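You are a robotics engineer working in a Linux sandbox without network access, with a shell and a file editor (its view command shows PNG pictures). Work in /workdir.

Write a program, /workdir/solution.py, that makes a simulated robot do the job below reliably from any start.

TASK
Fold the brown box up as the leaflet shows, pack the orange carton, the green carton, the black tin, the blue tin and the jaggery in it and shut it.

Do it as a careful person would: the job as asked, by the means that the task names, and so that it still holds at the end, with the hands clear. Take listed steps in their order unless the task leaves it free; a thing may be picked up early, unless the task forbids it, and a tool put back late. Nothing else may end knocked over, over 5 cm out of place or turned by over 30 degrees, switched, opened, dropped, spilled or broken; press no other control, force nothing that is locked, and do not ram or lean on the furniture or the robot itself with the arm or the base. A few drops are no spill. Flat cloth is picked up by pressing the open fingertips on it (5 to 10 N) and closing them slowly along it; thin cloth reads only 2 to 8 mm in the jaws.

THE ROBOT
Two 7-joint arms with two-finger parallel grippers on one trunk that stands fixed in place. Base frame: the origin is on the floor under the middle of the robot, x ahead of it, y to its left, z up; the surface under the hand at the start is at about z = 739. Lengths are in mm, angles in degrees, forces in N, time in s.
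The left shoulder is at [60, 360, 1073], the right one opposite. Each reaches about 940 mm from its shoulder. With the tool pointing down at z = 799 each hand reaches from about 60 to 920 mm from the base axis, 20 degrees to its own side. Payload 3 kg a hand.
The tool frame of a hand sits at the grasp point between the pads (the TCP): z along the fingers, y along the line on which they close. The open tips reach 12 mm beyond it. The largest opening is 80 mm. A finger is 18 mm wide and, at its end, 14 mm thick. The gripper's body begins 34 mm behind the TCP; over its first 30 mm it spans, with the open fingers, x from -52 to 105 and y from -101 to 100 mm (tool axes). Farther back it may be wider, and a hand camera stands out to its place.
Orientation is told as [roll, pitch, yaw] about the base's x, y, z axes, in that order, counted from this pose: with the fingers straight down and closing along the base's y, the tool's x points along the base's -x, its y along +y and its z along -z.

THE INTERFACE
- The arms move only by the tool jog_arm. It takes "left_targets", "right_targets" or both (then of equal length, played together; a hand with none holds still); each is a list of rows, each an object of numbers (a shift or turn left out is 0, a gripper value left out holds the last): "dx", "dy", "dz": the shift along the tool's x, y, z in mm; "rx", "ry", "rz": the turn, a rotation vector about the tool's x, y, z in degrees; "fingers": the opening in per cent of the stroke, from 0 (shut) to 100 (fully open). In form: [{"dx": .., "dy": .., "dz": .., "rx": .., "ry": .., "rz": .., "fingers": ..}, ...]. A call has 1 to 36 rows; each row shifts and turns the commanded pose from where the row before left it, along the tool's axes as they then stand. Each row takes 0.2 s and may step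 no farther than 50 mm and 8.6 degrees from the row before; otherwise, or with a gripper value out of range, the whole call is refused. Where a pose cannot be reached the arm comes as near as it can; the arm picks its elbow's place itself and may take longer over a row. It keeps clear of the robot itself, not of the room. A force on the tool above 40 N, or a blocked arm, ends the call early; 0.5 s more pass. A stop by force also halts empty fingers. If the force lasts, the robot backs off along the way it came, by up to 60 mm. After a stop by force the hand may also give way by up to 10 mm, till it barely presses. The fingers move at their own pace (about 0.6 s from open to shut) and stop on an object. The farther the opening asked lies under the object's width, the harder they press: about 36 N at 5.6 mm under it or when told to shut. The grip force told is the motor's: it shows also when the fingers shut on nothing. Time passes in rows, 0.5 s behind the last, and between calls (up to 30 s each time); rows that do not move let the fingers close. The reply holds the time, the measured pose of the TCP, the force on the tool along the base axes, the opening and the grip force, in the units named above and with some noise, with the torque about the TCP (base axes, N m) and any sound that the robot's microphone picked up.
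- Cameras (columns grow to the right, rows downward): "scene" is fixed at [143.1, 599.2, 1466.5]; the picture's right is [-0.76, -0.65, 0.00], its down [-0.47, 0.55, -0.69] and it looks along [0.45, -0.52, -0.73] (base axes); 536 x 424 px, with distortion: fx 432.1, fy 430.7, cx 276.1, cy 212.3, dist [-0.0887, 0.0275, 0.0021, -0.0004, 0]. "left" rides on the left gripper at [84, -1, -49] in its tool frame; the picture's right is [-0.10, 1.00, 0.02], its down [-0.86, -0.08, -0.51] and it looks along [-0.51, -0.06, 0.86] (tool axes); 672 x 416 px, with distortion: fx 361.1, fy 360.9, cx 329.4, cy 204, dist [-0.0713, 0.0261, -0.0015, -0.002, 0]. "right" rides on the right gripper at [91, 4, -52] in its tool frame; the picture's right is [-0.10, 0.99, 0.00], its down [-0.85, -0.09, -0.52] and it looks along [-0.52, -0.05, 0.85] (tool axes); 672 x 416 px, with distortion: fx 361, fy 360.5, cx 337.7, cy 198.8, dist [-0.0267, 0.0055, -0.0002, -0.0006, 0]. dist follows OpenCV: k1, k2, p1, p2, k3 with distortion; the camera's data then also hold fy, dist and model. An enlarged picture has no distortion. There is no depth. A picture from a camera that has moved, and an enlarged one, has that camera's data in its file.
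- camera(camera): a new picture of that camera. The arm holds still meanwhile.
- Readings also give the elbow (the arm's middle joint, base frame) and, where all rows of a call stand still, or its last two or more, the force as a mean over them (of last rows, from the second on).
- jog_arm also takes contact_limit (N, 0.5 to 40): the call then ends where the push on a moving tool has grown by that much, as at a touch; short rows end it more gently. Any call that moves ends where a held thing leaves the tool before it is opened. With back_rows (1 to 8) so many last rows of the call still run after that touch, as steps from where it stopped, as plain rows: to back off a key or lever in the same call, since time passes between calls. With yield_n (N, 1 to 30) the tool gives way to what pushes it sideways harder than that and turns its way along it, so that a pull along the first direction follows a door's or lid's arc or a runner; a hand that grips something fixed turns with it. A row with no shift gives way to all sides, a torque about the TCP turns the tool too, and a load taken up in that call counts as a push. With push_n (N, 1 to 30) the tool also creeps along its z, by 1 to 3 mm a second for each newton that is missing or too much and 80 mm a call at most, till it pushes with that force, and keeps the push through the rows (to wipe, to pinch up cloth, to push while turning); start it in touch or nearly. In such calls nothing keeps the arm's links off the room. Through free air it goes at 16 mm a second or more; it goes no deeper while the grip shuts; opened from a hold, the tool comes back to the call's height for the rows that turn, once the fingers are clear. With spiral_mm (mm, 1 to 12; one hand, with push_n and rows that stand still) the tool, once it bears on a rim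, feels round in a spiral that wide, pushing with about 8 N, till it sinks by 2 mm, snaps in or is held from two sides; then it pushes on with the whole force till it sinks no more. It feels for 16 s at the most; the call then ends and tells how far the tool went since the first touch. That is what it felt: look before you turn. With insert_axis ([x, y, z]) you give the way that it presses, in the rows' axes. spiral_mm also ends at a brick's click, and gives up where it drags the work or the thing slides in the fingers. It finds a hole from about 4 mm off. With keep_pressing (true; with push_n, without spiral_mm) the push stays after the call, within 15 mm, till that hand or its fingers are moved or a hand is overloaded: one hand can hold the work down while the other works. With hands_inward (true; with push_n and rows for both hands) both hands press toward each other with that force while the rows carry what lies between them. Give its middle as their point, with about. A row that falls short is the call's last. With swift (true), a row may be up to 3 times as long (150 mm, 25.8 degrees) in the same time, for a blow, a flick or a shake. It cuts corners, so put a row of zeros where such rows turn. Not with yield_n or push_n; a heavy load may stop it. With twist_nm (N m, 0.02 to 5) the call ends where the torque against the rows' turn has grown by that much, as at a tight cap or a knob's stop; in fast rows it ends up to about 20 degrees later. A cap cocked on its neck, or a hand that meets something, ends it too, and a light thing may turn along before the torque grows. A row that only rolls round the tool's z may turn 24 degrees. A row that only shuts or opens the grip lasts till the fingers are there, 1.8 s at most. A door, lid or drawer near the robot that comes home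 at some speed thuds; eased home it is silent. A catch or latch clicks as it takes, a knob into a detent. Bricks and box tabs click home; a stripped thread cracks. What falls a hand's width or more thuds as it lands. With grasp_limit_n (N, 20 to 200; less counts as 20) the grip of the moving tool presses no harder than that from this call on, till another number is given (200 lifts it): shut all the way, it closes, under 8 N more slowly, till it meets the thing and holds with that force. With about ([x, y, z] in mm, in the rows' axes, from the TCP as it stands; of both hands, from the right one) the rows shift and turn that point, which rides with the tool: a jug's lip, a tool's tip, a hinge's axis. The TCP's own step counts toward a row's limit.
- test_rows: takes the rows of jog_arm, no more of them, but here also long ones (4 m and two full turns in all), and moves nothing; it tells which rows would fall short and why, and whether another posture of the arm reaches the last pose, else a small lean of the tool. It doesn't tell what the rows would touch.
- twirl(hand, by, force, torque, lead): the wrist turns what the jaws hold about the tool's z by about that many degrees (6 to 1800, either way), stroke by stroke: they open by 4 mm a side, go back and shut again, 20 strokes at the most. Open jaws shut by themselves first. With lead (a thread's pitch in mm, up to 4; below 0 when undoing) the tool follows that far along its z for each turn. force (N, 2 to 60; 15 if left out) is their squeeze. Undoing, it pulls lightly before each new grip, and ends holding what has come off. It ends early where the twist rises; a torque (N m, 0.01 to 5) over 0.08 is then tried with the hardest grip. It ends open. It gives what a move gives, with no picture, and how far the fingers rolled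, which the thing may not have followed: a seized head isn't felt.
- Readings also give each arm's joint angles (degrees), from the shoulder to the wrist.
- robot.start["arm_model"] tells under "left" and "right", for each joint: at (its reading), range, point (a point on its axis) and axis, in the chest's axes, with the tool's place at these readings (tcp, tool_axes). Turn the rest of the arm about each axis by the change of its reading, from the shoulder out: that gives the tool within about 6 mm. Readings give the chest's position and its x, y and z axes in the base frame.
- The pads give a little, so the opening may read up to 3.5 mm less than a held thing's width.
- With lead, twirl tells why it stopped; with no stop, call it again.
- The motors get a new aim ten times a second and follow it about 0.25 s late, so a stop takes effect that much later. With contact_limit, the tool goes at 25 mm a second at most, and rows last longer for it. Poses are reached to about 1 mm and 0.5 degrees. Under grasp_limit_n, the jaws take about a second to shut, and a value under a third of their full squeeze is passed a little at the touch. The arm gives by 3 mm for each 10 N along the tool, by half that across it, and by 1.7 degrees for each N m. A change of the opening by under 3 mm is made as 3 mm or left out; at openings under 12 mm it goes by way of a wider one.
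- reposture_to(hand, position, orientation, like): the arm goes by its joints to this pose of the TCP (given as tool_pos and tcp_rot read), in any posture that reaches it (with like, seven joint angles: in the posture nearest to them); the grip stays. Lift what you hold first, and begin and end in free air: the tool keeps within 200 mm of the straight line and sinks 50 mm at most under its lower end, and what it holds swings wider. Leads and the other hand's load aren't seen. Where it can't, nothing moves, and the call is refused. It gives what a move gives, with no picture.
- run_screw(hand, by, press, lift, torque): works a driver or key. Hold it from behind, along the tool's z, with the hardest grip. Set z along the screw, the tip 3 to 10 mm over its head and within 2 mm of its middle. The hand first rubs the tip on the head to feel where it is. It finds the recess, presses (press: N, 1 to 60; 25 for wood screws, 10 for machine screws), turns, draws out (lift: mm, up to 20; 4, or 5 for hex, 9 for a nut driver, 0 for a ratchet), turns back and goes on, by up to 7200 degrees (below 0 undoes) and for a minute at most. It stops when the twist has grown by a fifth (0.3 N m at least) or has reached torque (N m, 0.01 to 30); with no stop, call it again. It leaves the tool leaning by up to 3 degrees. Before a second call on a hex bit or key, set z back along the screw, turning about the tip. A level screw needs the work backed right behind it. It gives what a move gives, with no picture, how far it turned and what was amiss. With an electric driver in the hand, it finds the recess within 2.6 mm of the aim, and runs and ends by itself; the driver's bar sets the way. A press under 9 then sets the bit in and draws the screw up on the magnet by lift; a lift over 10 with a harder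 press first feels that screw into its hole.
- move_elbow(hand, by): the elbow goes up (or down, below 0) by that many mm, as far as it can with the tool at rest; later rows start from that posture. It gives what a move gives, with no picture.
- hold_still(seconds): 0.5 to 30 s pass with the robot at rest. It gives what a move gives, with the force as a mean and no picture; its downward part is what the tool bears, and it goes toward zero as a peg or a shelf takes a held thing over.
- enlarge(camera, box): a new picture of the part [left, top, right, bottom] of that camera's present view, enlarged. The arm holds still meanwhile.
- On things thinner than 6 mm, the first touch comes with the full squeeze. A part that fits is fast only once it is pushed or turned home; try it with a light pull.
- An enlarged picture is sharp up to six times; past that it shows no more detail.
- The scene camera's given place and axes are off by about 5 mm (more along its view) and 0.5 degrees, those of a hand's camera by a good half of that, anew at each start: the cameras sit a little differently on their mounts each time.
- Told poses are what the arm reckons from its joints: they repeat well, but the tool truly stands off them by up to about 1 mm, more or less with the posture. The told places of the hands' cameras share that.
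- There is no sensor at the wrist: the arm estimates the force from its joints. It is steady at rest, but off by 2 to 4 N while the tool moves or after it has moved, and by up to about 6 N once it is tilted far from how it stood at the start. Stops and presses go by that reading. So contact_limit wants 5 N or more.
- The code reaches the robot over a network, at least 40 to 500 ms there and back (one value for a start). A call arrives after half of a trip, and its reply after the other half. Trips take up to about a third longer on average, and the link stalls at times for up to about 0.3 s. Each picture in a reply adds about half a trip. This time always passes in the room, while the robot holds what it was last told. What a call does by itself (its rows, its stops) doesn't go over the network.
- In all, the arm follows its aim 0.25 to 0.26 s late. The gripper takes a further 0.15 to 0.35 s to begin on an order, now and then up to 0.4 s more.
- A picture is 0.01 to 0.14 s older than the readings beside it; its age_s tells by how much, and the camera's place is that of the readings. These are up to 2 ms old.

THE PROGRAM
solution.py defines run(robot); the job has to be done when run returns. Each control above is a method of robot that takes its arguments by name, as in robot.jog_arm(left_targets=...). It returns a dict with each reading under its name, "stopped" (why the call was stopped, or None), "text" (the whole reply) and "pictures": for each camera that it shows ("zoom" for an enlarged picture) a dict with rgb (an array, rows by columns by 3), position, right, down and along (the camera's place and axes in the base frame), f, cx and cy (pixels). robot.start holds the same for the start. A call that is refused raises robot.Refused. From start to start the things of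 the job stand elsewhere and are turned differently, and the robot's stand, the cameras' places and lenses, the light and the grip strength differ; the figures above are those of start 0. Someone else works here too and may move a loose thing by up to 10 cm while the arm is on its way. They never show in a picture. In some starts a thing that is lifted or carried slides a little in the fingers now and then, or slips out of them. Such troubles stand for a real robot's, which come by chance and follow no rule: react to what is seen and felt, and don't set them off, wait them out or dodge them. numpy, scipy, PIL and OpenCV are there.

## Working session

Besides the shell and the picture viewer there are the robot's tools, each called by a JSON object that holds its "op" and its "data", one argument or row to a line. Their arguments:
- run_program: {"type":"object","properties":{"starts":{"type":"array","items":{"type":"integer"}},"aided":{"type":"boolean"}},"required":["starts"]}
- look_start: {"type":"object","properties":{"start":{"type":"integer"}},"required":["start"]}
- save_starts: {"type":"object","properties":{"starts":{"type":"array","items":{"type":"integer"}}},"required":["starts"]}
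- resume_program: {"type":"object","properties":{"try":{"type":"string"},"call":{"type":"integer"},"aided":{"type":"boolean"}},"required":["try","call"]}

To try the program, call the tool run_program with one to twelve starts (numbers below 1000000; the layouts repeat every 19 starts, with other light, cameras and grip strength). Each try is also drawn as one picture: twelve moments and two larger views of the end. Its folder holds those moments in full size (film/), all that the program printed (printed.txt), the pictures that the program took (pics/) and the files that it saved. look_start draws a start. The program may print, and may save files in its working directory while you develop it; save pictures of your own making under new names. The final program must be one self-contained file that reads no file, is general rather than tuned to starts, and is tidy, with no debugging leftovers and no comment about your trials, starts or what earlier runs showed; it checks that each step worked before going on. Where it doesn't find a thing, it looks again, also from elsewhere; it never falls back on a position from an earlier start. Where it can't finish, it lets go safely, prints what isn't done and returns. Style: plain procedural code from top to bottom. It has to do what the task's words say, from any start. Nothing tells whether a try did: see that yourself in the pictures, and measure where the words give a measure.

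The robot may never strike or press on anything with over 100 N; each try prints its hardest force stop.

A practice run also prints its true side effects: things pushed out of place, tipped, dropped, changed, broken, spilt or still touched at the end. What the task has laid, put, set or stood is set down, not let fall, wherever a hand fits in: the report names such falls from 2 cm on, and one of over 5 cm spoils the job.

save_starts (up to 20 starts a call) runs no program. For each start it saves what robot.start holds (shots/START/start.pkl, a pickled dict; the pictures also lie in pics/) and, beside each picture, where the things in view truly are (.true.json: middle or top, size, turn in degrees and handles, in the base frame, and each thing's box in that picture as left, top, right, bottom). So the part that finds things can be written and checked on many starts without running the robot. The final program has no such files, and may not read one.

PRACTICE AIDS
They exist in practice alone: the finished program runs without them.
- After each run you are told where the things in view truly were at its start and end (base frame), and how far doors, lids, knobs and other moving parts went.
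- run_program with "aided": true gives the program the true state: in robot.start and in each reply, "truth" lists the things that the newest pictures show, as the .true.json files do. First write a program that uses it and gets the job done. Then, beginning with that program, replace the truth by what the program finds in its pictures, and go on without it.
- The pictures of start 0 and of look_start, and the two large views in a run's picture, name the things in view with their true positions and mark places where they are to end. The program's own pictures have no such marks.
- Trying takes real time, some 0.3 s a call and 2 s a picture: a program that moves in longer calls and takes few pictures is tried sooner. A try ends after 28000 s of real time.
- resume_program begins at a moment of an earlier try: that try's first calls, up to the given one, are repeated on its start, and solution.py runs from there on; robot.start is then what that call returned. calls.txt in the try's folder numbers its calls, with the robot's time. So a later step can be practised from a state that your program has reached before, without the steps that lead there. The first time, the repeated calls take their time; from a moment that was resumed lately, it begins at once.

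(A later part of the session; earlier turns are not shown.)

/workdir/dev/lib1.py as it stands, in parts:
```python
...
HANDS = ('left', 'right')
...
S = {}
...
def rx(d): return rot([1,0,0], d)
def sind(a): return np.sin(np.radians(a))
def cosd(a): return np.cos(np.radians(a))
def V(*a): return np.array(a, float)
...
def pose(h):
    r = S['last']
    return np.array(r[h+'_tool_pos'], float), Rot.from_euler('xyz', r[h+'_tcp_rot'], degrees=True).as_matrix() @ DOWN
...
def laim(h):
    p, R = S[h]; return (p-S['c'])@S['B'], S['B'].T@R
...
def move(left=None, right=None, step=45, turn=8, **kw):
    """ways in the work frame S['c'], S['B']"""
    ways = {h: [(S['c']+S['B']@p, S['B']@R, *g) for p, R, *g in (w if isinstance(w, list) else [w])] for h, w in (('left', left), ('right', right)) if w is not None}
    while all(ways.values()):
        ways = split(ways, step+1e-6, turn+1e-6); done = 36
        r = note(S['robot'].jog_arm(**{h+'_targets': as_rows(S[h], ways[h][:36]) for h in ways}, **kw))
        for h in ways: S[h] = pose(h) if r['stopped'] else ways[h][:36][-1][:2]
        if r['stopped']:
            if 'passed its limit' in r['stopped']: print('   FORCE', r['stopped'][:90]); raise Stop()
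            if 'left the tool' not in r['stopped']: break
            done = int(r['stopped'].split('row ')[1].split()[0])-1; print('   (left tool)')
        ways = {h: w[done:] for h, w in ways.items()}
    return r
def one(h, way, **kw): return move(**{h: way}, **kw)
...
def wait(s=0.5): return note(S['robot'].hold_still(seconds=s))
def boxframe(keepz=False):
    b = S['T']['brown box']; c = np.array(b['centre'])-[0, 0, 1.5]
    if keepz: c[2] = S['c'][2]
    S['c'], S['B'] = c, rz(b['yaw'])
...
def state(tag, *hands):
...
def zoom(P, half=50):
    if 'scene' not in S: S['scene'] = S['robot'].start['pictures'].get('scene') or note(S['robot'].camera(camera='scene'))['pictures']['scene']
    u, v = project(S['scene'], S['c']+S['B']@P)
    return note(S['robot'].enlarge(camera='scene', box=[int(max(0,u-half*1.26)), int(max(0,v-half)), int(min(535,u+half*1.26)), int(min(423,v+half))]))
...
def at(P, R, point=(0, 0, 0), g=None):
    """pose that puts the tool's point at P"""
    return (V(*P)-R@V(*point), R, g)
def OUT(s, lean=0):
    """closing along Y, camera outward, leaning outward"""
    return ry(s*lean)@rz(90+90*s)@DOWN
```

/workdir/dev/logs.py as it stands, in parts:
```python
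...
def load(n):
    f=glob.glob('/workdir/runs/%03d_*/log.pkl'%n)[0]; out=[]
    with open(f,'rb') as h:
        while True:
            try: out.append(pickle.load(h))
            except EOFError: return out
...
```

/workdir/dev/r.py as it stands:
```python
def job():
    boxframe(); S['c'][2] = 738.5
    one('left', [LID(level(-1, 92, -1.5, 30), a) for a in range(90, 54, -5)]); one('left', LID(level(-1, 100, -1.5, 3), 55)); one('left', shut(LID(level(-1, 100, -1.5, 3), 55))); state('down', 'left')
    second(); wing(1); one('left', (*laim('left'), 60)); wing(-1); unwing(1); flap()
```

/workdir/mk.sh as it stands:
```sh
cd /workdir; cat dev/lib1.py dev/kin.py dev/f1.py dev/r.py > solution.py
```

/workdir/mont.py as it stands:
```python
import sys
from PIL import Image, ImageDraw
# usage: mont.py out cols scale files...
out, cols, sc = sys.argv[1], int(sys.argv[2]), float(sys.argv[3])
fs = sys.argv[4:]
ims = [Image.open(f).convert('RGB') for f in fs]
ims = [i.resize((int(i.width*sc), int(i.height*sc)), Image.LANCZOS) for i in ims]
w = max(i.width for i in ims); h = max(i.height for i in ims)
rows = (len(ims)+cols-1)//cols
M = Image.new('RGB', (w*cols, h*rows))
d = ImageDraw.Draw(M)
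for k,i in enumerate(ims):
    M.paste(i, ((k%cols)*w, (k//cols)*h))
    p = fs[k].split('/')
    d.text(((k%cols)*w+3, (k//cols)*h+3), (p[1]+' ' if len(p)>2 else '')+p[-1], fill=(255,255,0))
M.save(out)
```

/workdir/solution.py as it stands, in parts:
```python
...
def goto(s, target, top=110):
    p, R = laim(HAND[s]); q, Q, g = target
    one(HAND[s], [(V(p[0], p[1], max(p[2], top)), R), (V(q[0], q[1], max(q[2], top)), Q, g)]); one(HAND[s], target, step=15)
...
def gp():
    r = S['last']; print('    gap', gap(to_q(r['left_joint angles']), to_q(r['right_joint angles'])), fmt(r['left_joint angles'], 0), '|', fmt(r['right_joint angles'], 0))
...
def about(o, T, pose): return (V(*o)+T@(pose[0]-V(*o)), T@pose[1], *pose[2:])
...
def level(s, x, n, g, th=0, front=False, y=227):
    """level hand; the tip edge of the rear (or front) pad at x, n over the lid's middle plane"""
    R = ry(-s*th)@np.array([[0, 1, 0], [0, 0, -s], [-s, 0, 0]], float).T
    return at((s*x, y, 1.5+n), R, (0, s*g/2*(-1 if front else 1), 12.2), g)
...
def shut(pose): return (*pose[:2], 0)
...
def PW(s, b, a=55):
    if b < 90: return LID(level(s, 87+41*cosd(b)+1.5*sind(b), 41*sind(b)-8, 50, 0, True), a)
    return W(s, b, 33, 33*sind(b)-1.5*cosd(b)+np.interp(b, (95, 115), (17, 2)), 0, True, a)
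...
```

```bash
cd /workdir && cat dev/kin.py dev/fake.py dev/dry.py dev/logs.py dev/vis0.py; ls runs | tail -8
```

```text
import numpy as np
from scipy.spatial.transform import Rotation as Rot
DHA=[0,0,0,82.5,-82.5,0,88]; DHD=[0,0,316,0,384,0,0]; AL=np.radians([0,-90,90,90,-90,90,90])
LO=np.radians([-164,-99,-164,-174,-164,1,-164]); HI=np.radians([164,99,164,-6,164,213,164])
MIR={'left':np.diag([1,-1,1.]),'right':np.eye(3)}
HOME=np.radians([0,0,0,-130,0,130,45])
def to_q(j): return np.radians([j[0],j[1],j[2],-j[3],j[4],180-j[5],j[6]+45])
def to_j(q):
    q=np.degrees(q); return np.array([q[0],q[1],q[2],-q[3],q[4],180-q[5],q[6]-45])
def frames(q):
    T=np.eye(4); T[:3,3]=[60,-360,1073.]; out=[]
    for i in range(7):
        ca,sa,c,s=np.cos(AL[i]),np.sin(AL[i]),np.cos(q[i]),np.sin(q[i])
        T=T@np.array([[c,-s,0,DHA[i]],[s*ca,c*ca,-sa,-sa*DHD[i]],[s*sa,c*sa,ca,ca*DHD[i]],[0,0,0,1]]); out.append(T)
    c=np.sqrt(.5)
    out.append(T@np.array([[-c,-c,0,0],[c,-c,0,0],[0,0,1,207],[0,0,0,1]]))
    return out
def ik(h,q,p,R,it=40):
    p=MIR[h]@p; R=MIR[h]@R@MIR[h]; q=q.copy()
    for k in range(it):
        F=frames(q); E=F[7]
        e=np.r_[(p-E[:3,3])/300,Rot.from_matrix(R@E[:3,:3].T).as_rotvec()]
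        if np.abs(e).max()<2e-4: break
        J=np.array([np.r_[np.cross(T[:3,2],E[:3,3]-T[:3,3])/300,T[:3,2]] for T in F[:7]]).T
        dq=J.T@np.linalg.solve(J@J.T+1e-3*np.eye(6),e)
        dq*=min(1,0.2/np.abs(dq).max())
        q=np.clip(q+dq,LO,HI)
    return q,np.linalg.norm(e[:3])*300+np.degrees(np.linalg.norm(e[3:]))
SPH=[(0,[0,-60,0],62),(0,[0,0,-130],58),(1,[0,0,60],62),(1,[0,-130,0],58),(2,[0,0,-70],56),(2,[82,55,0],58),(3,[0,0,55],58),(3,[-82,70,0],58),
(4,[0,0,-230],57),(4,[0,40,-180],48),(4,[0,75,-130],36),(4,[0,88,-80],36),(4,[0,92,-40],38),(4,[0,80,0],52),(4,[0,40,0],52),
(5,[0,0,5],50),(5,[44,0,10],48),(5,[88,50,0],46),(5,[88,15,0],45),(5,[88,-20,0],45),(5,[88,-45,0],45),
(6,[0,0,68],45),(6,[0,0,90],45),(6,[40,40,80],30),(6,[52,52,84],24)]
HSPH=[([0,y,z],r) for y in (-80,-55,-28,0,28,55,80) for z,r in ((-54,22),(-80,25))]+[([-41,y,z],17) for y in (-12,12) for z in (-48,-64)]+[([90,0,-57],24),([50,0,-72],10),([0,0,0],16),([0,0,-20],18)]
def spheres(h,q):
    F=frames(q); L=SPH+[(7,c,r) for c,r in HSPH]
    return np.array([F[i][:3,:3]@c+F[i][:3,3] for i,c,r in L])@MIR[h],np.array([r for i,c,r in L]),[l[0] for l in L]
def gap(ql,qr):
    a,ra,la=spheres('left',ql); b,rb,lb=spheres('right',qr)
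    d=np.linalg.norm(a[:,None]-b,axis=2)-ra[:,None]-rb
    i,j=np.unravel_index(d.argmin(),d.shape)
    return round(d.min()),la[i]+1,lb[j]+1
def solve(h,p,R):
    q=HOME
    DOWN=np.diag([-1.,1,-1])
    q,e=ik(h,q,p,DOWN)
    v=Rot.from_matrix(R@DOWN.T).as_rotvec()
    for t in np.linspace(0.1,1,10): q,e=ik(h,q,p,Rot.from_rotvec(v*t).as_matrix()@DOWN)
    return q,e
def near(h,p,R,like):
    """posture nearest to like (joint readings)"""
    q,e=solve(h,p,R); l=to_q(like)
    for k in range(25):
        F=frames(q); E=F[7]
        J=np.array([np.r_[np.cross(T[:3,2],E[:3,3]-T[:3,3])/300,T[:3,2]] for T in F[:7]]).T
        n=np.linalg.svd(J)[2][-1]; s=np.clip(0.7*n@(l-q),-.2,.2)
        if abs(s)<3e-3: break
        q,e=ik(h,q+s*n,p,R)
    return q,e
"""kinematic stand-in for the robot: reach, joint limits and arm gap only"""
import numpy as np, sys
sys.path.insert(0,'/workdir/dev')
from kin import *
DOWN=np.diag([-1.,1,-1])
class Fake:
    class Refused(Exception): pass
    def __init__(s,c,yaw,jl=(17.1,3,5.3,123.4,-.3,53.6,22.6),jr=(-2.5,-9,.4,134.1,.1,55,-2.2)):
        s.q={'left':to_q(jl),'right':to_q(jr)}; s.g={'left':80,'right':80}
        s.aim={h:s.fk(h) for h in s.q}; s.c=c; s.yaw=yaw; s.reset(); s.start=s.reply()
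    def reset(s): s.w={'gap':(999,0,0),'left':0,'right':0,'lim':(99,'',0)}
    def fk(s,h):
        E=frames(s.q[h])[7]; return MIR[h]@E[:3,3],MIR[h]@E[:3,:3]@MIR[h]
    def reply(s):
        r={'text':'','stopped':None,'clock':0,'pictures':{'scene':dict(position=np.array([143,599,1466.]),right=[-.76,-.65,0],down=[-.47,.55,-.69],along=[.45,-.52,-.73],f=432,cx=276,cy=212)},
           'truth':[dict(name='brown box',centre=np.array(s.c,float),yaw=s.yaw,tilt=0)]}
        for h in s.q:
            p,R=s.aim[h]
            r.update({h+'_tool_pos':p,h+'_tcp_rot':Rot.from_matrix(R@DOWN).as_euler('xyz',degrees=True),h+'_ft_force':np.zeros(3),h+'_torque':np.zeros(3),h+'_opening':s.g[h],h+'_joint angles':to_j(s.q[h])})
        return r
    def check(s):
        s.w['gap']=min(s.w['gap'],gap(s.q['left'],s.q['right']))
        for h in s.q:
            m=np.degrees(np.minimum(s.q[h]-LO,HI-s.q[h])); m[3]=min(m[3],-np.degrees(s.q[h][3])-30)
            s.w['lim']=min(s.w['lim'],(round(m.min()),h[0],int(m.argmin())+1))
    def jog_arm(s,left_targets=None,right_targets=None,**k):
        W={h:w for h,w in(('left',left_targets),('right',right_targets)) if w}
        for i in range(len(next(iter(W.values())))):
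            for h in W:
                w=W[h][i]; p,R=s.aim[h]
                s.aim[h]=p+R@[w['dx'],w['dy'],w['dz']],R@Rot.from_rotvec(np.radians([w['rx'],w['ry'],w['rz']])).as_matrix()
                s.q[h],e=ik(h,s.q[h],*s.aim[h],it=15); s.w[h]=max(s.w[h],round(e))
                if 'fingers' in w: s.g[h]=w['fingers']*.8
            s.check()
        return s.reply()
    def reposture_to(s,hand,position,orientation,like):
        s.aim[hand]=np.array(position),Rot.from_euler('xyz',orientation,degrees=True).as_matrix()@DOWN
        s.q[hand],e=near(hand,*s.aim[hand],like); s.w[hand]=max(s.w[hand],round(e)); s.check(); return s.reply()
    def hold_still(s,**k): return s.reply()
    camera=enlarge=hold_still
    def tell(s):
        w=s.w; s.reset()
        return 'gap %3d(%d,%d) lim %2d%s%d'%(w['gap']+w['lim'])+''.join(' SHORT %s %d'%(h[0],w[h]) for h in s.q if w[h]>1)
import sys; sys.path.insert(0,'/workdir'); sys.path.insert(0,'/workdir/dev')
import io, contextlib
from fake import *
import solution as m
from multiprocessing import Pool
def go(a):
    m.S.clear(); m.S['log']='/dev/null'; f=Fake((a[0],a[1],740),a[2]); out=[]
    m.mark=lambda t: out.append(t+' '+f.tell())
    with contextlib.redirect_stdout(io.StringIO()):
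        m.S['arg']=a[3:]; m.begin(f); m.boxframe(); m.both(lambda s:[(m.V(s*190,0,200),m.rz(90+45*s)@m.DOWN,60),m.heel(s,230,0,130,0)]); m.clear(1); m.clear(-1); f.reset(); m.job()
    return '%s %s'%(a,' | '.join(out))
if __name__=='__main__':
    P=eval(sys.argv[1]) if len(sys.argv)>1 else [(520,113,-86)]+[(x,y,-75) for x in(430,520) for y in(120,235)]
    with Pool(2) as p: print('\n'.join(p.map(go,P)))
import pickle,glob,numpy as np,sys
sys.path.insert(0,'/workdir/dev')
from lib1 import *
def load(n):
    f=glob.glob('/workdir/runs/%03d_*/log.pkl'%n)[0]; out=[]
    with open(f,'rb') as h:
        while True:
            try: out.append(pickle.load(h))
            except EOFError: return out
def feed(r):
    if 'left_tool_pos' in r: S['last']=r
    for t in (r.get('truth') or []): S.setdefault('T',{})[t['name']]=t
import numpy as np, cv2, json
def load(f):
    d = json.load(open(f[:-4]+'.json')); d['rgb'] = cv2.imread(f)[:,:,::-1].copy(); return d
def project(pic, P):
    d = np.asarray(P, float) - pic['position']
    z = d @ np.array(pic['along']); x = d @ np.array(pic['right'])/z; y = d @ np.array(pic['down'])/z
    k1,k2,p1,p2,k3 = pic.get('dist', [0]*5)
    r2 = x*x+y*y; k = 1+k1*r2+k2*r2*r2+k3*r2**3
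    u = x*k+2*p1*x*y+p2*(r2+2*x*x); v = y*k+p1*(r2+2*y*y)+2*p2*x*y
    return np.stack([pic['f']*u+pic['cx'], pic.get('fy', pic['f'])*v+pic['cy']], -1)
043_start16
044_start16
045_start16
046_start16
047_start16
048_start16
049_start16
050_start16
```

```bash
cd /workdir && sh mk.sh && cat runs/050_start16/printed.txt | tail -30; tail -5 runs/050_start16/calls.txt; cat runs/050_start16/solution.py | tail -12
```

```text
8 ear30: r(82.4,127.6,20.9)F(1,-1,2)g0.0 box(0,0,1)y-85t0 RS=90 LS=90 LBE=-32 RBE=29 RFE=90 WT=90 IW=90 FW=89 RW=1 LFE=90
9 ear90: r(50.1,96.0,21.4)F(-0,1,2)g0.0 RBE=100
10 ear160: r(61.1,41.2,24.1)F(-1,-0,1)g0.0 RBE=161
12 off: RBE=96
24 ear30: l(-83.3,128.3,21.6)F(-1,-0,0)g0.0 box(0,1,1)y-85t0 LBE=28
25 ear90: l(-51.1,96.7,21.1)F(0,3,0)g0.0 box(-0,-1,1)y-85t0 LBE=98
26 ear160: l(-61.9,42.2,24.3)F(2,0,1)g0.0 box(0,0,1)y-85t0 LBE=161
28 off: LBE=96
31 tipped: r(90.9,-68.6,42.8)F(0,1,-1)g2.7 box(-0,-16,46)y-85t35 BW=-2 LID=-1
    gap (291, 2, 6) 5,48,-28,100,94,112,90 | 9,35,35,129,-116,41,-44
37 up: l(-104.0,52.9,147.7)F(-2,1,1)g29.6 box(-0,-1,2)y-85t1 BW=0 LID=8
38 down: box(0,0,2)y-85t1 LID=1
39 free: box(0,0,2)y-85t0 LID=0
    gap (331, 8, 8) 10,53,-23,99,100,105,72 | 18,48,-17,98,99,100,76
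45 grip: l(-126.0,174.9,115.2)F(-2,-0,2)g2.7 r(126.2,174.3,114.6)F(-1,-2,0)g0.0 box(-5,-7,2)y-82t0 LW=-2 BW=42 LID=7
47 w65: l(-104.7,147.0,138.5)F(-1,1,2)g3.0 r(103.9,147.1,137.6)F(1,0,-1)g0.0 box(7,-8,3)y-79t1 RBE=95 LW=59 BW=46 LID=5
    gap (65, 8, 8) 43,26,-30,124,143,28,58 | 52,41,-20,96,146,13,63
50 w110: l(-90.8,145.0,139.5)F(-4,1,0)g20.1 r(90.1,144.2,139.2)F(3,-1,-0)g20.1 box(34,-28,2)y-76t1 LBE=95 LW=27 BW=47 RW=0 LID=1
51 off: box(36,-31,1)y-75t0 BW=41 LID=0
52 p95: l(-100.6,176.9,114.4)F(-6,-1,-0)g55.1 r(101.3,176.5,113.1)F(5,1,-0)g55.1 box(33,-44,7)y-79t3 LW=81 BW=35 RW=3
53 p120: l(-95.8,167.9,121.8)F(-20,1,1)g27.7 r(96.1,167.6,119.9)F(14,-1,-1)g28.1 box(29,-50,8)y-80t4 LW=102 BW=36 LID=-2
   FORCE stopped in row 10 (left hand): the force on the tool passed its limit at 40 N (the reading
55 stopped: box(28,-45,5)y-80t2 LW=92 RW=0 LID=0 FL=-1 STOP
180 403.0 s jog_arm
181 405.8 s jog_arm
182 408.2 s jog_arm
183 410.9 s jog_arm
184 411.0 s enlarge
    both(lambda s: [W(s, b, 27, 20, 15) for b in range(100, 59, -10)]+[LID(level(s, 100, 52, 20, 15), a), LID(level(s, 135, 52, 20), a), LID(level(s, 135, 24, 55, 0, True), a)], step=15); state('off')
    def P(s, b):
        r = np.interp(b, (90, 130), (26, 30)); h = r*sind(b)-1.5*cosd(b)
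        return W(s, b, r, h+np.interp(b, (95, 115), (30, 2)), 0, True)
    for b0, b1 in ((60, 95), (95, 120), (120, 165)): both(lambda s: [P(s, b) for b in range(b0, b1+1, 5)], step=10); state('p%d' % b1, *HANDS)
    both(lambda s: shut(P(s, 175))); wait(8); state('pinch', *HANDS); zoom(V(0, 150, 100), 90)
    one('right', [P(1, b) for b in range(165, 74, -10)]+[LID(level(1, 150, 24, 55, 0, True), a), LID(level(1, 220, 40, 45), a)], step=20); state('off')
def job():
    boxframe(); locate()
    press(-1, 108, 200, 15); fold_ear(1, 1, 1, 91.5, 160); clear(1); clear(-1); locate(); mark('B1')
    take_side(); fold_ear(-1, -1, 1, 91.5, 160); clear(-1); mark('B-1')
    raise_back(); mark('back'); wings(); mark('wings')
```

View /workdir/start0/pics/000_scene.png

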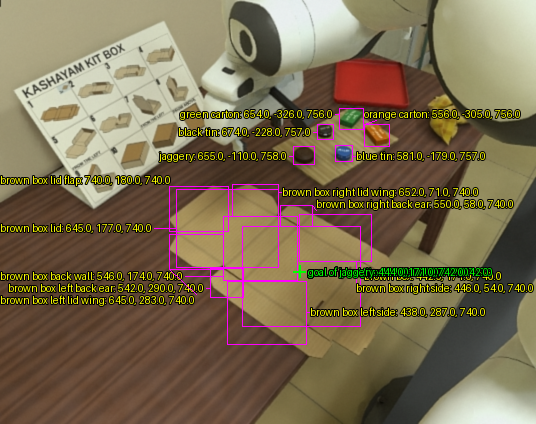

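{"op": "resume_program", "data": {
  "try": "050_start16",
  "call": 166,
  "aided": true
}}

```text
start 16: the program ran to its end; ended at 487 s after 46 calls; force stops 0; side effects: remedy box lid is still touched; remedy box flap is still touched; remedy box left dust is still touched; picture: runs/051_start16/film.png
truly, at the start (base frame, mm): brown box middle [518.0, 111.0, 740.0], turned -86.0 degrees; orange carton middle [744.0, -231.0, 756.0], turned 180.0 degrees; brown box inside top [520.0, 111.0, 742.0], turned -86.0 degrees; green carton middle [721.0, -153.0, 756.0], turned 133.0 degrees; black tin middle [598.0, -153.0, 756.0], turned 74.0 degrees; blue tin middle [646.0, -273.0, 756.0], turned 70.0 degrees; jaggery middle [525.0, -240.0, 757.0], turned -138.0 degrees; yellow towel middle [407.0, -579.0, 759.0], its own corners [[430.0, -688.0, 739.0], [479.0, -633.0, 753.0], [352.0, -453.0, 739.0], [437.0, -653.0, 782.0]], 18% lying open; remedy board middle [633.0, -220.0, 742.0], turned -79.0 degrees; brown box front wall middle [414.0, 103.0, 740.0], turned to -0.0 degrees (shut 90.0, open 0.0); brown box back wall middle [622.0, 118.0, 740.0], turned to -0.0 degrees (shut 90.0, open 0.0); brown box right side middle [527.0, -5.0, 740.0], turned to 0.0 degrees (shut 90.0, open 0.0); brown box left side middle [510.0, 227.0, 740.0], turned to 0.0 degrees (shut 90.0, open 0.0); brown box wall top middle [386.0, 101.0, 740.0], turned to -0.0 degrees (shut 90.0, open 0.0); brown box right front ear middle [422.0, -13.0, 740.0], turned to -0.0 degrees (shut 90.0, open 0.0); brown box left front ear middle [405.0, 220.0, 740.0], turned to -0.0 degrees (shut 90.0, open 0.0)
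truly, at the end (base frame, mm): brown box middle [516.0, 97.0, 742.0], turned -85.0 degrees; brown box inside top [517.0, 97.0, 743.0], turned -85.0 degrees; black tin middle [598.0, -153.0, 756.0], turned 74.0 degrees; blue tin middle [646.0, -273.0, 756.0], turned 70.0 degrees; jaggery middle [525.0, -240.0, 757.0], turned -138.0 degrees; brown box left lid wing middle [603.0, 170.0, 869.0], turned to 172.0 degrees (shut 90.0, open 0.0); brown box lid flap middle [596.0, 101.0, 936.0], turned to 99.6 degrees (shut 90.0, open 0.0); brown box lid middle [611.0, 103.0, 864.0], turned to 7.3 degrees (shut 90.0, open 0.0); brown box left back ear middle [583.0, 166.0, 767.0], turned to 95.4 degrees (shut 90.0, open 0.0); brown box right lid wing middle [600.0, 15.0, 868.0], turned to 92.4 degrees (shut 90.0, open 0.0); brown box back wall middle [600.0, 104.0, 766.0], turned to 78.2 degrees (shut 90.0, open 0.0); brown box left side middle [508.0, 187.0, 768.0], turned to 90.3 degrees (shut 90.0, open 0.0); brown box right back ear middle [594.0, 40.0, 765.0], turned to 95.2 degrees (shut 90.0, open 0.0); brown box wall top middle [440.0, 89.0, 792.0], turned to 89.4 degrees (shut 90.0, open 0.0); brown box right side middle [524.0, 5.0, 765.0], turned to 90.5 degrees (shut 90.0, open 0.0); brown box inner wall middle [444.0, 90.0, 767.0], turned to 89.8 degrees (shut 90.0, open 0.0)
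truly, parts that move: brown box front wall turns from 90 (shut) to 0 (open) degrees: -0 at the start, -0 to 89.4 on the way, 89.4 at the end; brown box back wall turns from 90 (shut) to 0 (open) degrees: -0 at the start, -2.3 to 89.1 on the way, 78.2 at the end; brown box right side turns from 90 (shut) to 0 (open) degrees: 0 at the start, 0 to 90.8 on the way, 90.5 at the end; brown box left side turns from 90 (shut) to 0 (open) degrees: 0 at the start, 0 to 90.3 on the way, 90.3 at the end; brown box wall top turns from 90 (shut) to 0 (open) degrees: -0 at the start, -0 to 89.5 on the way, 89.4 at the end; brown box right front ear turns from 90 (shut) to 0 (open) degrees: -0 at the start, -0 to -0 on the way, -0 at the end; brown box left front ear turns from 90 (shut) to 0 (open) degrees: -0 at the start, -0 to -0 on the way, -0 at the end; brown box left back ear turns from 90 (shut) to 0 (open) degrees: -32 at the start, -32 to 161 on the way, 95.4 at the end
3 down: l(-112.6,164.0,123.1)F(-2,1,-0)g2.7 box(0,1,2)y-85t1 RS=90 IW=90 FW=89 WT=90 RBE=96 LBE=96 LS=90 RW=1 BW=54
6 second: box(0,0,2)y-85t1 LID=1
8 grip: l(-112.3,163.8,123.1)F(-1,2,1)g2.7 r(122.4,164.0,122.2)F(-2,-2,-0)g2.7
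10 w68: l(-113.5,163.9,122.9)F(-4,1,1)g2.7 r(100.4,137.0,141.4)F(3,1,0)g2.7 box(-2,-1,2)y-86t1 LW=1 WT=89 RW=68 BW=53
    gap (157, 8, 8) 12,51,-23,102,101,104,66 | 61,42,-29,99,163,15,51
12 open: box(-0,-1,2)y-85t1 LW=0 RW=32
13 off:
14 p60: l(-113.7,163.9,122.8)F(-5,0,-0)g2.7 r(121.0,162.4,124.0)F(4,-1,0)g49.8 box(-2,-1,2)y-85t1 RW=59
15 p90: l(-114.1,164.1,122.7)F(-5,1,-0)g2.7 r(101.2,157.3,127.3)F(3,-2,1)g49.8 LW=1 RW=88
16 p120: l(-114.2,164.0,122.7)F(-7,1,1)g2.7 r(85.2,152.4,130.8)F(3,-2,1)g32.3 box(-2,-2,3)y-86t1 LID=3 RBE=95 RW=117 BW=52
17 p165: l(-114.2,164.0,122.8)F(-7,0,1)g2.7 r(69.1,160.3,125.2)F(3,-2,1)g11.4 box(-2,-1,2)y-85t1 LW=0 LID=2 RW=164 BW=53
19 pinch: l(-114.4,164.5,122.2)F(-6,2,1)g2.7 r(67.0,162.0,123.8)F(3,-2,2)g6.5 box(-2,0,2)y-86t0 LW=1 RW=172
22 grip: l(-122.3,164.1,122.5)F(-1,4,1)g2.7 r(65.5,162.3,124.2)F(0,-2,2)g6.5 box(-4,-1,2)y-85t1 BW=52
24 w68: l(-100.3,137.1,141.1)F(-2,1,-2)g2.7 r(67.0,162.4,124.0)F(1,-3,4)g6.5 box(-2,-2,3)y-85t1 LW=67 LID=1 BW=53
    gap (120, 8, 8) 44,24,-30,126,158,29,42 | 29,60,-14,80,110,89,77
26 open: box(-6,1,2)y-87t1 LW=33 LID=2
27 off: box(-7,2,2)y-87t1
28 p60: l(-121.8,161.3,123.4)F(-4,1,-0)g49.8 r(66.9,163.1,123.6)F(3,-2,2)g6.1 box(-6,2,2)y-87t1 LW=63 LID=3 BW=52
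29 p90: l(-101.2,157.1,126.7)F(-5,-0,2)g49.8 r(67.7,163.1,123.6)F(3,-2,2)g6.1 LW=92 LID=2
30 p120: l(-86.2,152.7,129.8)F(-7,-1,-3)g32.7 r(68.2,162.9,123.8)F(5,-2,2)g6.1 box(-3,0,3)y-86t1 LW=116 LID=3
   (left tool)
32 p165: l(-72.2,161.5,123.7)F(-9,1,0)g12.5 r(77.5,164.0,123.3)F(6,-3,3)g6.1 box(7,1,2)y-86t1 LW=152 LID=1 LBE=95 BW=53
34 pinch: l(-71.2,163.5,121.9)F(-10,1,-1)g5.3 r(78.2,164.1,123.1)F(6,-3,3)g6.5 box(8,1,2)y-85t1 LW=172
35 off: box(18,1,4)y-83t1 LID=3 RW=92 BW=51
36 upright: box(21,-3,3)y-82t2 LID=6 BW=77
43 f35: l(-67.2,88.8,148.0)F(-2,-4,-2)g4.9 r(15.5,58.8,244.5)F(1,4,3)g50.9 box(10,-7,3)y-88t1 LID=7 FL=17 BW=79
44 f70: l(-67.8,89.3,147.5)F(-1,-3,-4)g4.6 r(15.4,44.0,231.6)F(1,3,3)g50.5 box(12,-6,3)y-86t1 FL=61 BW=78
45 f105: l(-68.3,89.8,147.1)F(-2,-0,-6)g4.2 r(15.1,40.0,213.9)F(3,3,8)g50.5 box(12,-6,3)y-85t1 FL=99
46 f: FL=100
    gap (69, 8, 8) 18,39,-23,119,100,100,31 | 18,35,30,91,-16,62,-44
```

```bash
cd /workdir && ls runs/051_start16/pics; python mont.py pics/m.png 2 0.8 $(ls runs/051_start16/pics/*zoom*.png | tail -2)
```

```text
257_scene.json
257_scene.png
258_zoom.json
258_zoom.png
262_zoom.json
262_zoom.png
```

View /workdir/pics/m.png

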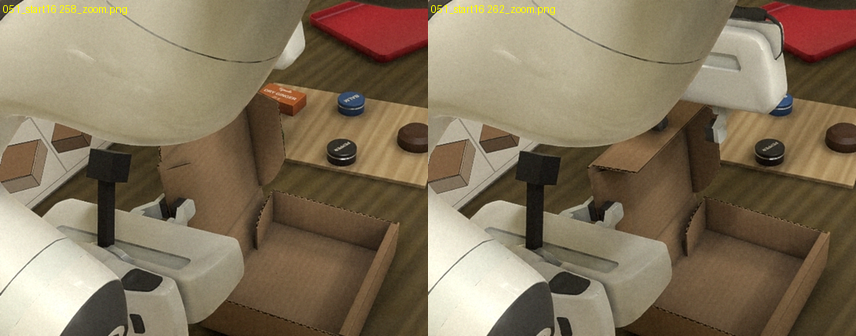

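```bash
cd /workdir && python -c "
import sys; sys.path.insert(0,'dev')
from logs import *
L=load(51)
for i in (30,31,32,33):
    r=L[i]; print(i, r['clock'], r['stopped'], r['right_tool_pos'], r['right_ft_force'], r['left_tool_pos'], r['left_ft_force'], r['left_opening'], r['right_opening'])
print(L[31]['text'][:1500])
"
```

```text
30 449.9 None [689.2, 55.3, 862.3] [-1.5, -4.8, 2.3] [665.6, 208.2, 868.3] [-1.3, 6.5, -2.8] 32.7 6.1
31 453.1 stopped in row 10 (left hand): the held thing left the tool; the commanded pose is now the measured one [690.1, 49.8, 862.2] [-1.7, -0.1, 1.8] [676.0, 198.5, 861.6] [0.5, 1.1, 0.8] 12.5 6.1
32 454.1 None [691.1, 46.1, 861.8] [-2.5, -6.3, 3.0] [675.6, 195.0, 862.2] [0.3, 8.8, 0.3] 12.5 6.1
33 455.4 None [691.3, 45.4, 861.6] [-2.2, -6.5, 2.7] [677.6, 194.2, 860.4] [-0.4, 10.3, -0.5] 5.3 6.5
clock: 453.1
left_tool_pos: [676.0, 198.5, 861.6]
left_tcp_rot: [89.1, 54.8, -175.5]
left_ft_force: [0.5, 1.1, 0.8]
left_torque: [0.11, -0.35, -0.02]
left_opening: 12.5
left_finger_force: 3.7
left_joint angles: [13.5, 49.4, -20.6, 102.6, 102.0, 100.4, 66.8]
left_elbow: [348.9, 321.0, 1220.0]
right_tool_pos: [690.1, 49.8, 862.2]
right_tcp_rot: [-90.9, 55.0, -174.9]
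right_ft_force: [-1.7, -0.1, 1.8]
right_torque: [0.09, 0.14, 0.14]
right_opening: 6.1
right_finger_force: 32.5
right_joint angles: [28.2, 60.0, -13.7, 80.6, 109.7, 89.2, 76.5]
right_elbow: [345.9, -228.9, 1162.0]
left joints allow a turn about the tool's z of: [280.0, -50.0]
chest position: [-0.1, -0.0, 1073.1]
chest axes: [[1.0, 0.0, 0.0001], [0.0, 1.0, 0.0], [-0.0001, 0.0, 1.0]]
stopped in row 10 (left hand): the held thing left the tool; the commanded pose is now the measured one
```

```bash
cd /workdir && tail -3 runs/051_start16/calls.txt && python - <<'E'
import re
s=open('dev/lib1.py').read()
s=s.replace("""        for h in ways: S[h] = pose(h) if r['stopped'] else ways[h][:36][-1][:2]
        if r['stopped']:
""","""        for h in ways: S[h] = ways[h][:36][-1][:2]
        if r['stopped']:
            for h in HANDS:
                ways.setdefault(h, [(*S[h], None)]*len(next(iter(ways.values())))); S[h] = pose(h)
""")
open('dev/lib1.py','w').write(s)
E
cat > dev/r.py <<'E'
def TOP(pose, L, bw=90): return about((0, 79, 1.5), rx(bw), about((0, 129.2, 1.5), rx(L), pose))
def flat(pose, L, bw): return about((0, 129.2, 1.5), rx(-L), about((0, 79, 1.5), rx(-bw), pose))
def onflap(c, r): return V(25, 277.3+r*cosd(c)+1.5*sind(c), 1.5+r*sind(c)-1.5*cosd(c))
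def PF(c):
    if c < 90: P, g = onflap(c, 41)-[0, 0, 8], 50
    else: P = onflap(c, 33); g = P[2]-1.5+np.interp(c, (95, 115), (17, 2))
    return at(P, rx(-90)@OUT(1), (0, g/2, 12.2), g)
def straddle(more=0, up=0):
    a, b = V(25, 239, 0), onflap(118, 22); g = np.linalg.norm(b-a)+more
    R = rx(np.degrees(np.arctan2(b[2]-a[2], b[1]-a[1]))-180)@OUT(1)
    return at(a, R, (0, -g/2, 12.2+up), g)
def job():
    boxframe(); S['c'][2] = 738.5
    T = lambda p: TOP(p, 7, 78)
    p, R = laim('right'); one('right', [(p+[0, 10, 25], R), (p+[0, 20, 50], R), (T(PF(35))[0]+[0, 0, 15], R)], step=15); state('off')
    for c0, c1 in ((35, 90), (90, 120), (120, 165)): one('right', [T(PF(c)) for c in range(c0, c1+1, 5)], step=8); state('f%d' % c1, *HANDS)
    one('right', shut(T(PF(175)))); wait(8); state('pinch', *HANDS)
    one('right', [T(PF(c)) for c in range(165, 64, -10)]); state('off')
    p, R = laim('right'); one('right', (p+[120, 0, 40], R)); zoom(V(0, 40, 100), 80); state('free')
    hold = flat(laim('left'), 7, 78)
    one('left', [TOP(hold, L) for L in range(5, 46, 5)], step=15); zoom(V(0, 40, 100), 80); state('L45', 'left'); gp()
    goto(1, TOP(straddle(20, 3), 45), 220); one('right', TOP(straddle(), 45)); zoom(V(0, 40, 100), 80); state('on', *HANDS); gp()
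    one('left', [TOP(PW(-1, b, 0), 45) for b in range(165, 74, -10)]+[TOP(level(-1, 150, 24, 55, 0, True), 45), TOP(level(-1, 250, 24, 45), 45)], step=20); zoom(V(0, 40, 100), 80); state('off', 'right')
    for L0, L1 in ((45, 65), (65, 73), (73, 80)): one('right', [TOP(straddle(), L) for L in np.linspace(L0, L1, 6)]); zoom(V(0, 0, 50), 60); state('L%d' % L1, 'right')
    gp()
E
sh mk.sh; python -c "
import solution as m, numpy as np
for L in (45,72,80):
    p,R,g=m.TOP(m.straddle(),L); print(p,R[:,2]*10,R[:,1]*10,g, p+R@[0,-g/2,12.2], p+R@[0,g/2,12.2])
for c in (35,90,165):
    p,R,g=m.TOP(m.PF(c),0); print(p,R[:,2],g, p+R@[0,-g/2,12.2], p+R@[0,g/2,12.2])
"
```

```text
210 484.4 s jog_arm
211 486.5 s jog_arm
212 486.6 s enlarge
[ 25.  -13.8 145.2] [ 0.  -1.5 -9.9] [-0.  -9.9  1.5] 36.4153039802489 [ 25.    2.4 130.4] [ 25.  -33.6 135.8]
[ 25.  -46.1  92.9] [ 0.   3.2 -9.5] [-0.  -9.5 -3.2] 36.4153039802489 [ 25.  -25.   87.1] [ 25.  -59.5  75.5]
[ 25.  -50.6  75.1] [ 0.   4.5 -9. ] [-0.  -9.  -4.5] 36.4153039802489 [ 25.  -28.9  72.2] [ 25.  -61.5  56. ]
[ 25.   89.7 246.4] [ 0.  0. -1.] 50 [ 25.  114.7 234.2] [ 25.   64.7 234.2]
[ 25.   71.  213.5] [ 0.  0. -1.] 50.0 [ 25.   96.  201.3] [ 25.   46.  201.3]
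[ 25.   75.  180.5] [ 0.  0. -1.] 11.989917227816797 [ 25.   81.  168.3] [ 25.   69.  168.3]
```

{"op": "resume_program", "data": {
  "try": "051_start16",
  "call": 212,
  "aided": true
}}

```text
start 16: the program ran to its end; ended at 528 s after 24 calls; force stops 0; side effects: remedy box front is still touched; remedy box roll is still touched; remedy box lid is still touched; remedy box flap is still touched; picture: runs/052_start16/film.png
truly, at the start (base frame, mm): brown box middle [518.0, 111.0, 740.0], turned -86.0 degrees; orange carton middle [744.0, -231.0, 756.0], turned 180.0 degrees; brown box inside top [520.0, 111.0, 742.0], turned -86.0 degrees; green carton middle [721.0, -153.0, 756.0], turned 133.0 degrees; black tin middle [598.0, -153.0, 756.0], turned 74.0 degrees; blue tin middle [646.0, -273.0, 756.0], turned 70.0 degrees; jaggery middle [525.0, -240.0, 757.0], turned -138.0 degrees; yellow towel middle [407.0, -579.0, 759.0], its own corners [[430.0, -688.0, 739.0], [479.0, -633.0, 753.0], [352.0, -453.0, 739.0], [437.0, -653.0, 782.0]], 18% lying open; remedy board middle [633.0, -220.0, 742.0], turned -79.0 degrees; brown box front wall middle [414.0, 103.0, 740.0], turned to -0.0 degrees (shut 90.0, open 0.0); brown box back wall middle [622.0, 118.0, 740.0], turned to -0.0 degrees (shut 90.0, open 0.0); brown box right side middle [527.0, -5.0, 740.0], turned to 0.0 degrees (shut 90.0, open 0.0); brown box left side middle [510.0, 227.0, 740.0], turned to 0.0 degrees (shut 90.0, open 0.0); brown box wall top middle [386.0, 101.0, 740.0], turned to -0.0 degrees (shut 90.0, open 0.0); brown box right front ear middle [422.0, -13.0, 740.0], turned to -0.0 degrees (shut 90.0, open 0.0); brown box left front ear middle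 [405.0, 220.0, 740.0], turned to -0.0 degrees (shut 90.0, open 0.0)
truly, at the end (base frame, mm): brown box middle [521.0, 89.0, 740.0], turned -85.0 degrees; orange carton middle [744.0, -231.0, 756.0], turned 180.0 degrees; brown box inside top [523.0, 89.0, 742.0], turned -85.0 degrees; green carton middle [721.0, -153.0, 756.0], turned 133.0 degrees; black tin middle [598.0, -153.0, 756.0], turned 74.0 degrees; blue tin middle [646.0, -273.0, 756.0], turned 70.0 degrees; jaggery middle [525.0, -240.0, 757.0], turned -138.0 degrees; brown box lid flap middle [455.0, 84.0, 795.0], turned to 101.8 degrees (shut 90.0, open 0.0); brown box wall top middle [445.0, 83.0, 790.0], turned to 89.4 degrees (shut 90.0, open 0.0); brown box inner wall middle [449.0, 83.0, 766.0], turned to 89.8 degrees (shut 90.0, open 0.0); brown box front wall middle [442.0, 83.0, 765.0], turned to 89.4 degrees (shut 90.0, open 0.0); brown box lid middle [526.0, 89.0, 803.0], turned to 79.6 degrees (shut 90.0, open 0.0); brown box right front ear middle [450.0, 21.0, 765.0], turned to 89.6 degrees (shut 90.0, open 0.0); brown box right lid wing middle [527.0, 3.0, 784.0], turned to 92.4 degrees (shut 90.0, open 0.0); brown box left front ear middle [440.0, 145.0, 765.0], turned to 89.6 degrees (shut 90.0, open 0.0); brown box right side middle [528.0, -2.0, 765.0], turned to 90.5 degrees (shut 90.0, open 0.0)
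truly, parts that move: brown box front wall turns from 90 (shut) to 0 (open) degrees: -0 at the start, -0 to 89.4 on the way, 89.4 at the end; brown box back wall turns from 90 (shut) to 0 (open) degrees: -0 at the start, -0 to 90.7 on the way, 90.5 at the end; brown box right side turns from 90 (shut) to 0 (open) degrees: 0 at the start, 0 to 90.5 on the way, 90.5 at the end; brown box left side turns from 90 (shut) to 0 (open) degrees: 0 at the start, 0 to 90.3 on the way, 90.3 at the end; brown box wall top turns from 90 (shut) to 0 (open) degrees: -0 at the start, -0 to 89.5 on the way, 89.4 at the end; brown box right front ear turns from 90 (shut) to 0 (open) degrees: -0 at the start, -0 to 89.6 on the way, 89.6 at the end; brown box left front ear turns from 90 (shut) to 0 (open) degrees: -0 at the start, -0 to 89.6 on the way, 89.6 at the end; brown box left lid wing turns from 90 (shut) to 0 (open) degrees: 0 at the start, -0.1 to 172 on the way, 103.4 at the end
1 off: box(6,2,4)y-83t1 LW=172 FL=49 LID=7 LBE=95 RW=92 BW=77 LS=90 RBE=95 WT=89
2 f90: l(-78.5,96.3,148.7)F(-2,0,-2)g4.2 r(25.6,94.9,207.3)F(0,0,4)g50.2 box(4,4,3)y-83t1 FL=100 BW=78
3 f120: l(-78.1,95.8,148.9)F(-2,-3,-2)g4.2 r(25.2,88.1,193.3)F(0,3,6)g33.1 box(3,3,3)y-83t1 FL=124 BW=79 RS=90
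4 f165: l(-78.5,96.9,148.2)F(0,1,-3)g4.2 r(24.3,94.6,178.9)F(2,-2,12)g16.3 box(2,-1,3)y-84t1 FL=157 LID=9 BW=76
6 pinch: l(-79.2,97.5,148.2)F(-1,4,-4)g4.2 r(24.0,96.4,178.4)F(3,-4,14)g16.3 box(2,-2,4)y-84t2 LID=13 BW=73
7 off: box(9,5,4)y-80t1 FL=66 LID=7 BW=76
10 free: box(11,6,4)y-80t1 FL=76 BW=77 LFE=90
12 L45: l(-78.2,9.8,121.0)F(-3,-0,2)g3.8 box(9,4,6)y-81t2 LID=43 BW=91 IW=90
    gap (236, 8, 8) 21,35,-23,133,100,101,-29 | 4,28,30,93,-12,68,-58
16 on: l(-77.5,8.5,121.2)F(-2,-6,-3)g4.2 r(25.1,-13.6,143.0)F(0,4,5)g37.6 box(3,-1,3)y-84t1 FL=124 LID=45
    gap (58, 8, 8) 21,35,-24,133,99,101,-29 | 15,33,31,105,-14,53,-43
18 off: r(25.2,-16.2,141.3)F(1,-1,2)g37.2 box(8,-3,1)y-86t0 LW=132 FL=123 BW=90 FW=89
20 L65: r(24.8,-42.6,104.0)F(2,-0,1)g36.9 box(8,-1,1)y-85t0 LW=104 FL=118 LID=66
22 L73: r(24.8,-50.6,86.2)F(0,-1,1)g36.9 box(8,1,1)y-85t0 LW=103 FL=109 LID=75
24 L80: r(25.5,-53.8,76.2)F(3,0,11)g35.7 box(8,4,1)y-85t0 FL=102 LID=80
    gap (217, 3, 6) 7,46,-34,128,81,116,-38 | 44,29,1,123,-66,18,12
```

```bash
cd /workdir && python mont.py pics/m.png 3 0.7 $(ls runs/052_start16/pics/*zoom*.png | tail -7 | head -7 | sed -n '1p;2p;3p;4p;6p;7p')
```

```text
(no output)
```

View /workdir/pics/m.png

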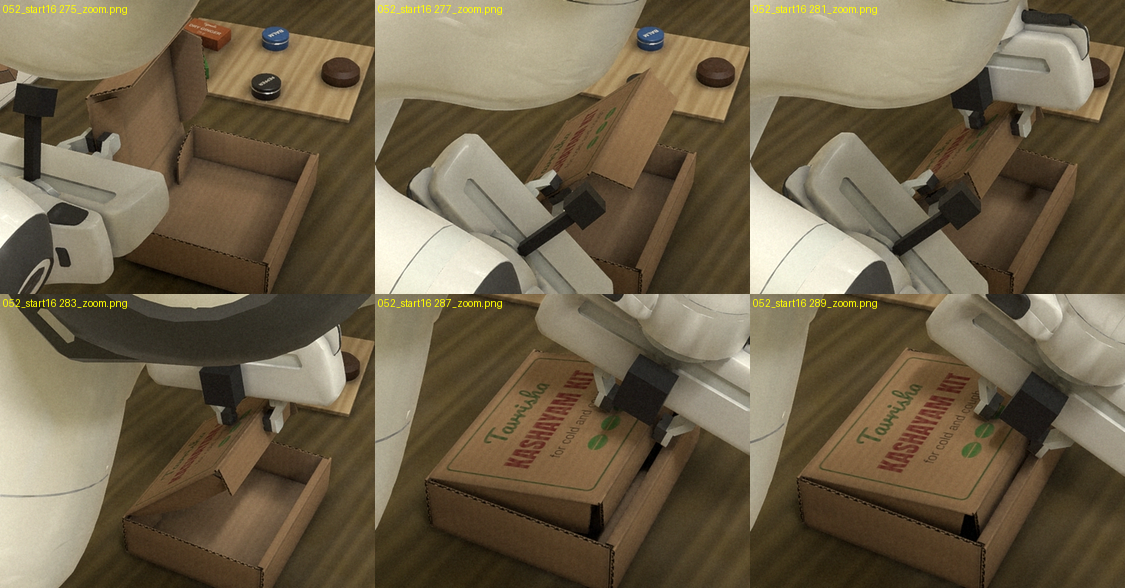

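```bash
cd /workdir && tail -1 runs/052_start16/calls.txt && python - <<'E'
s=open('dev/r.py').read()
s=s[:s.index('def job')]
open('dev/f1.py','a').write(s)
E
cat > dev/r.py <<'E'
def job():
    boxframe(); S['c'][2] = 738.5
    p, R = laim('right'); tip = p+R@V(0, -18, 12.2); print(tip)
    one('right', at(tip, rx(-8)@OUT(1), (0, -18, 12.2)), turn=3); state('rolled', 'right')
    for z in (64, 58, 55, 53, 51, 49):
        one('right', at((tip[0], tip[1]-1, z), rx(-8)@OUT(1), (0, -18, 12.2)), step=2); zoom(V(0, 0, 50), 60); state('z%d' % z, 'right')
    one('right', at((tip[0], tip[1], 60), rx(-8)@OUT(1), (0, -18, 12.2)), step=2);  zoom(V(0, 0, 50), 60); state('up', 'right')
    one('right', at((tip[0], tip[1], 160), rx(-8)@OUT(1), (0, -18, 12.2)), step=10); wait(5); zoom(V(0, 0, 50), 60); state('up', 'right')
E
sh mk.sh
```

```text
236 527.7 s enlarge
```

{"op": "resume_program", "data": {
  "try": "052_start16",
  "call": 236,
  "aided": true
}}

```text
start 16: the program ran to its end; ended at 548 s after 19 calls; force stops 0; side effects: remedy box lid is still touched; picture: runs/053_start16/film.png
truly, at the start (base frame, mm): brown box middle [518.0, 111.0, 740.0], turned -86.0 degrees; orange carton middle [744.0, -231.0, 756.0], turned 180.0 degrees; brown box inside top [520.0, 111.0, 742.0], turned -86.0 degrees; green carton middle [721.0, -153.0, 756.0], turned 133.0 degrees; black tin middle [598.0, -153.0, 756.0], turned 74.0 degrees; blue tin middle [646.0, -273.0, 756.0], turned 70.0 degrees; jaggery middle [525.0, -240.0, 757.0], turned -138.0 degrees; yellow towel middle [407.0, -579.0, 759.0], its own corners [[430.0, -688.0, 739.0], [479.0, -633.0, 753.0], [352.0, -453.0, 739.0], [437.0, -653.0, 782.0]], 18% lying open; remedy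 board middle [633.0, -220.0, 742.0], turned -79.0 degrees; brown box front wall middle [414.0, 103.0, 740.0], turned to -0.0 degrees (shut 90.0, open 0.0); brown box back wall middle [622.0, 118.0, 740.0], turned to -0.0 degrees (shut 90.0, open 0.0); brown box right side middle [527.0, -5.0, 740.0], turned to 0.0 degrees (shut 90.0, open 0.0); brown box left side middle [510.0, 227.0, 740.0], turned to 0.0 degrees (shut 90.0, open 0.0); brown box wall top middle [386.0, 101.0, 740.0], turned to -0.0 degrees (shut 90.0, open 0.0); brown box right front ear middle [422.0, -13.0, 740.0], turned to -0.0 degrees (shut 90.0, open 0.0); brown box left front ear middle [405.0, 220.0, 740.0], turned to -0.0 degrees (shut 90.0, open 0.0)
truly, at the end (base frame, mm): brown box middle [515.0, 88.0, 740.0], turned -86.0 degrees; orange carton middle [744.0, -231.0, 756.0], turned 180.0 degrees; brown box inside top [516.0, 88.0, 742.0], turned -86.0 degrees; green carton middle [721.0, -153.0, 756.0], turned 133.0 degrees; blue tin middle [646.0, -273.0, 756.0], turned 70.0 degrees; brown box lid flap middle [483.0, 86.0, 875.0], turned to 92.6 degrees (shut 90.0, open 0.0); brown box lid middle [550.0, 90.0, 840.0], turned to 58.5 degrees (shut 90.0, open 0.0); brown box wall top middle [439.0, 82.0, 790.0], turned to 89.4 degrees (shut 90.0, open 0.0); brown box right lid wing middle [541.0, 3.0, 828.0], turned to 92.4 degrees (shut 90.0, open 0.0); brown box left lid wing middle [529.0, 172.0, 828.0], turned to 103.4 degrees (shut 90.0, open 0.0); brown box inner wall middle [443.0, 83.0, 766.0], turned to 89.8 degrees (shut 90.0, open 0.0); brown box front wall middle [436.0, 82.0, 765.0], turned to 89.4 degrees (shut 90.0, open 0.0); brown box right front ear middle [444.0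, 21.0, 765.0], turned to 89.6 degrees (shut 90.0, open 0.0); brown box left front ear middle [435.0, 144.0, 765.0], turned to 89.6 degrees (shut 90.0, open 0.0); brown box right side middle [521.0, -3.0, 765.0], turned to 90.5 degrees (shut 90.0, open 0.0); brown box left side middle [508.0, 179.0, 765.0], turned to 90.3 degrees (shut 90.0, open 0.0)
truly, parts that move: brown box front wall turns from 90 (shut) to 0 (open) degrees: -0 at the start, -0 to 89.4 on the way, 89.4 at the end; brown box back wall turns from 90 (shut) to 0 (open) degrees: -0 at the start, -0 to 90.7 on the way, 90.5 at the end; brown box right side turns from 90 (shut) to 0 (open) degrees: 0 at the start, 0 to 90.5 on the way, 90.5 at the end; brown box left side turns from 90 (shut) to 0 (open) degrees: 0 at the start, 0 to 90.3 on the way, 90.3 at the end; brown box wall top turns from 90 (shut) to 0 (open) degrees: -0 at the start, -0 to 89.4 on the way, 89.4 at the end; brown box right front ear turns from 90 (shut) to 0 (open) degrees: -0 at the start, -0 to 89.6 on the way, 89.6 at the end; brown box left front ear turns from 90 (shut) to 0 (open) degrees: -0 at the start, -0 to 89.6 on the way, 89.6 at the end; brown box left lid wing turns from 90 (shut) to 0 (open) degrees: 172 at the start, 103.4 to 172 on the way, 103.4 at the end
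[ 17.1 -36.5  72.9]
1 rolled: r(17.1,-52.4,82.9)F(1,-1,1)g36.5 box(-0,-1,1)y-85t0 FL=96 WT=89 IW=90 FW=89 LID=82 RW=92 LFE=90 RS=90 LW=103
4 z64: r(16.8,-53.9,73.5)F(1,-2,1)g36.5 FL=94 LID=87 LS=90
6 z58: r(17.1,-53.7,67.4)F(1,-1,1)g36.5 LID=91
8 z55: r(17.0,-53.6,64.8)F(1,-1,2)g36.5 LID=92
10 z53: r(17.0,-53.3,64.5)F(1,-2,5)g36.5 FL=93
12 z51: r(17.0,-53.5,63.8)F(1,-1,9)g36.5 LID=93
14 z49: r(16.9,-52.5,63.3)F(4,-2,12)g36.5 FL=92
16 up: r(17.2,-53.3,69.1)F(1,-0,1)g36.9 LID=91
19 up: r(16.2,-53.4,169.3)F(0,-1,0)g36.5 box(0,-6,1)y-86t0 FL=93 LID=58
```

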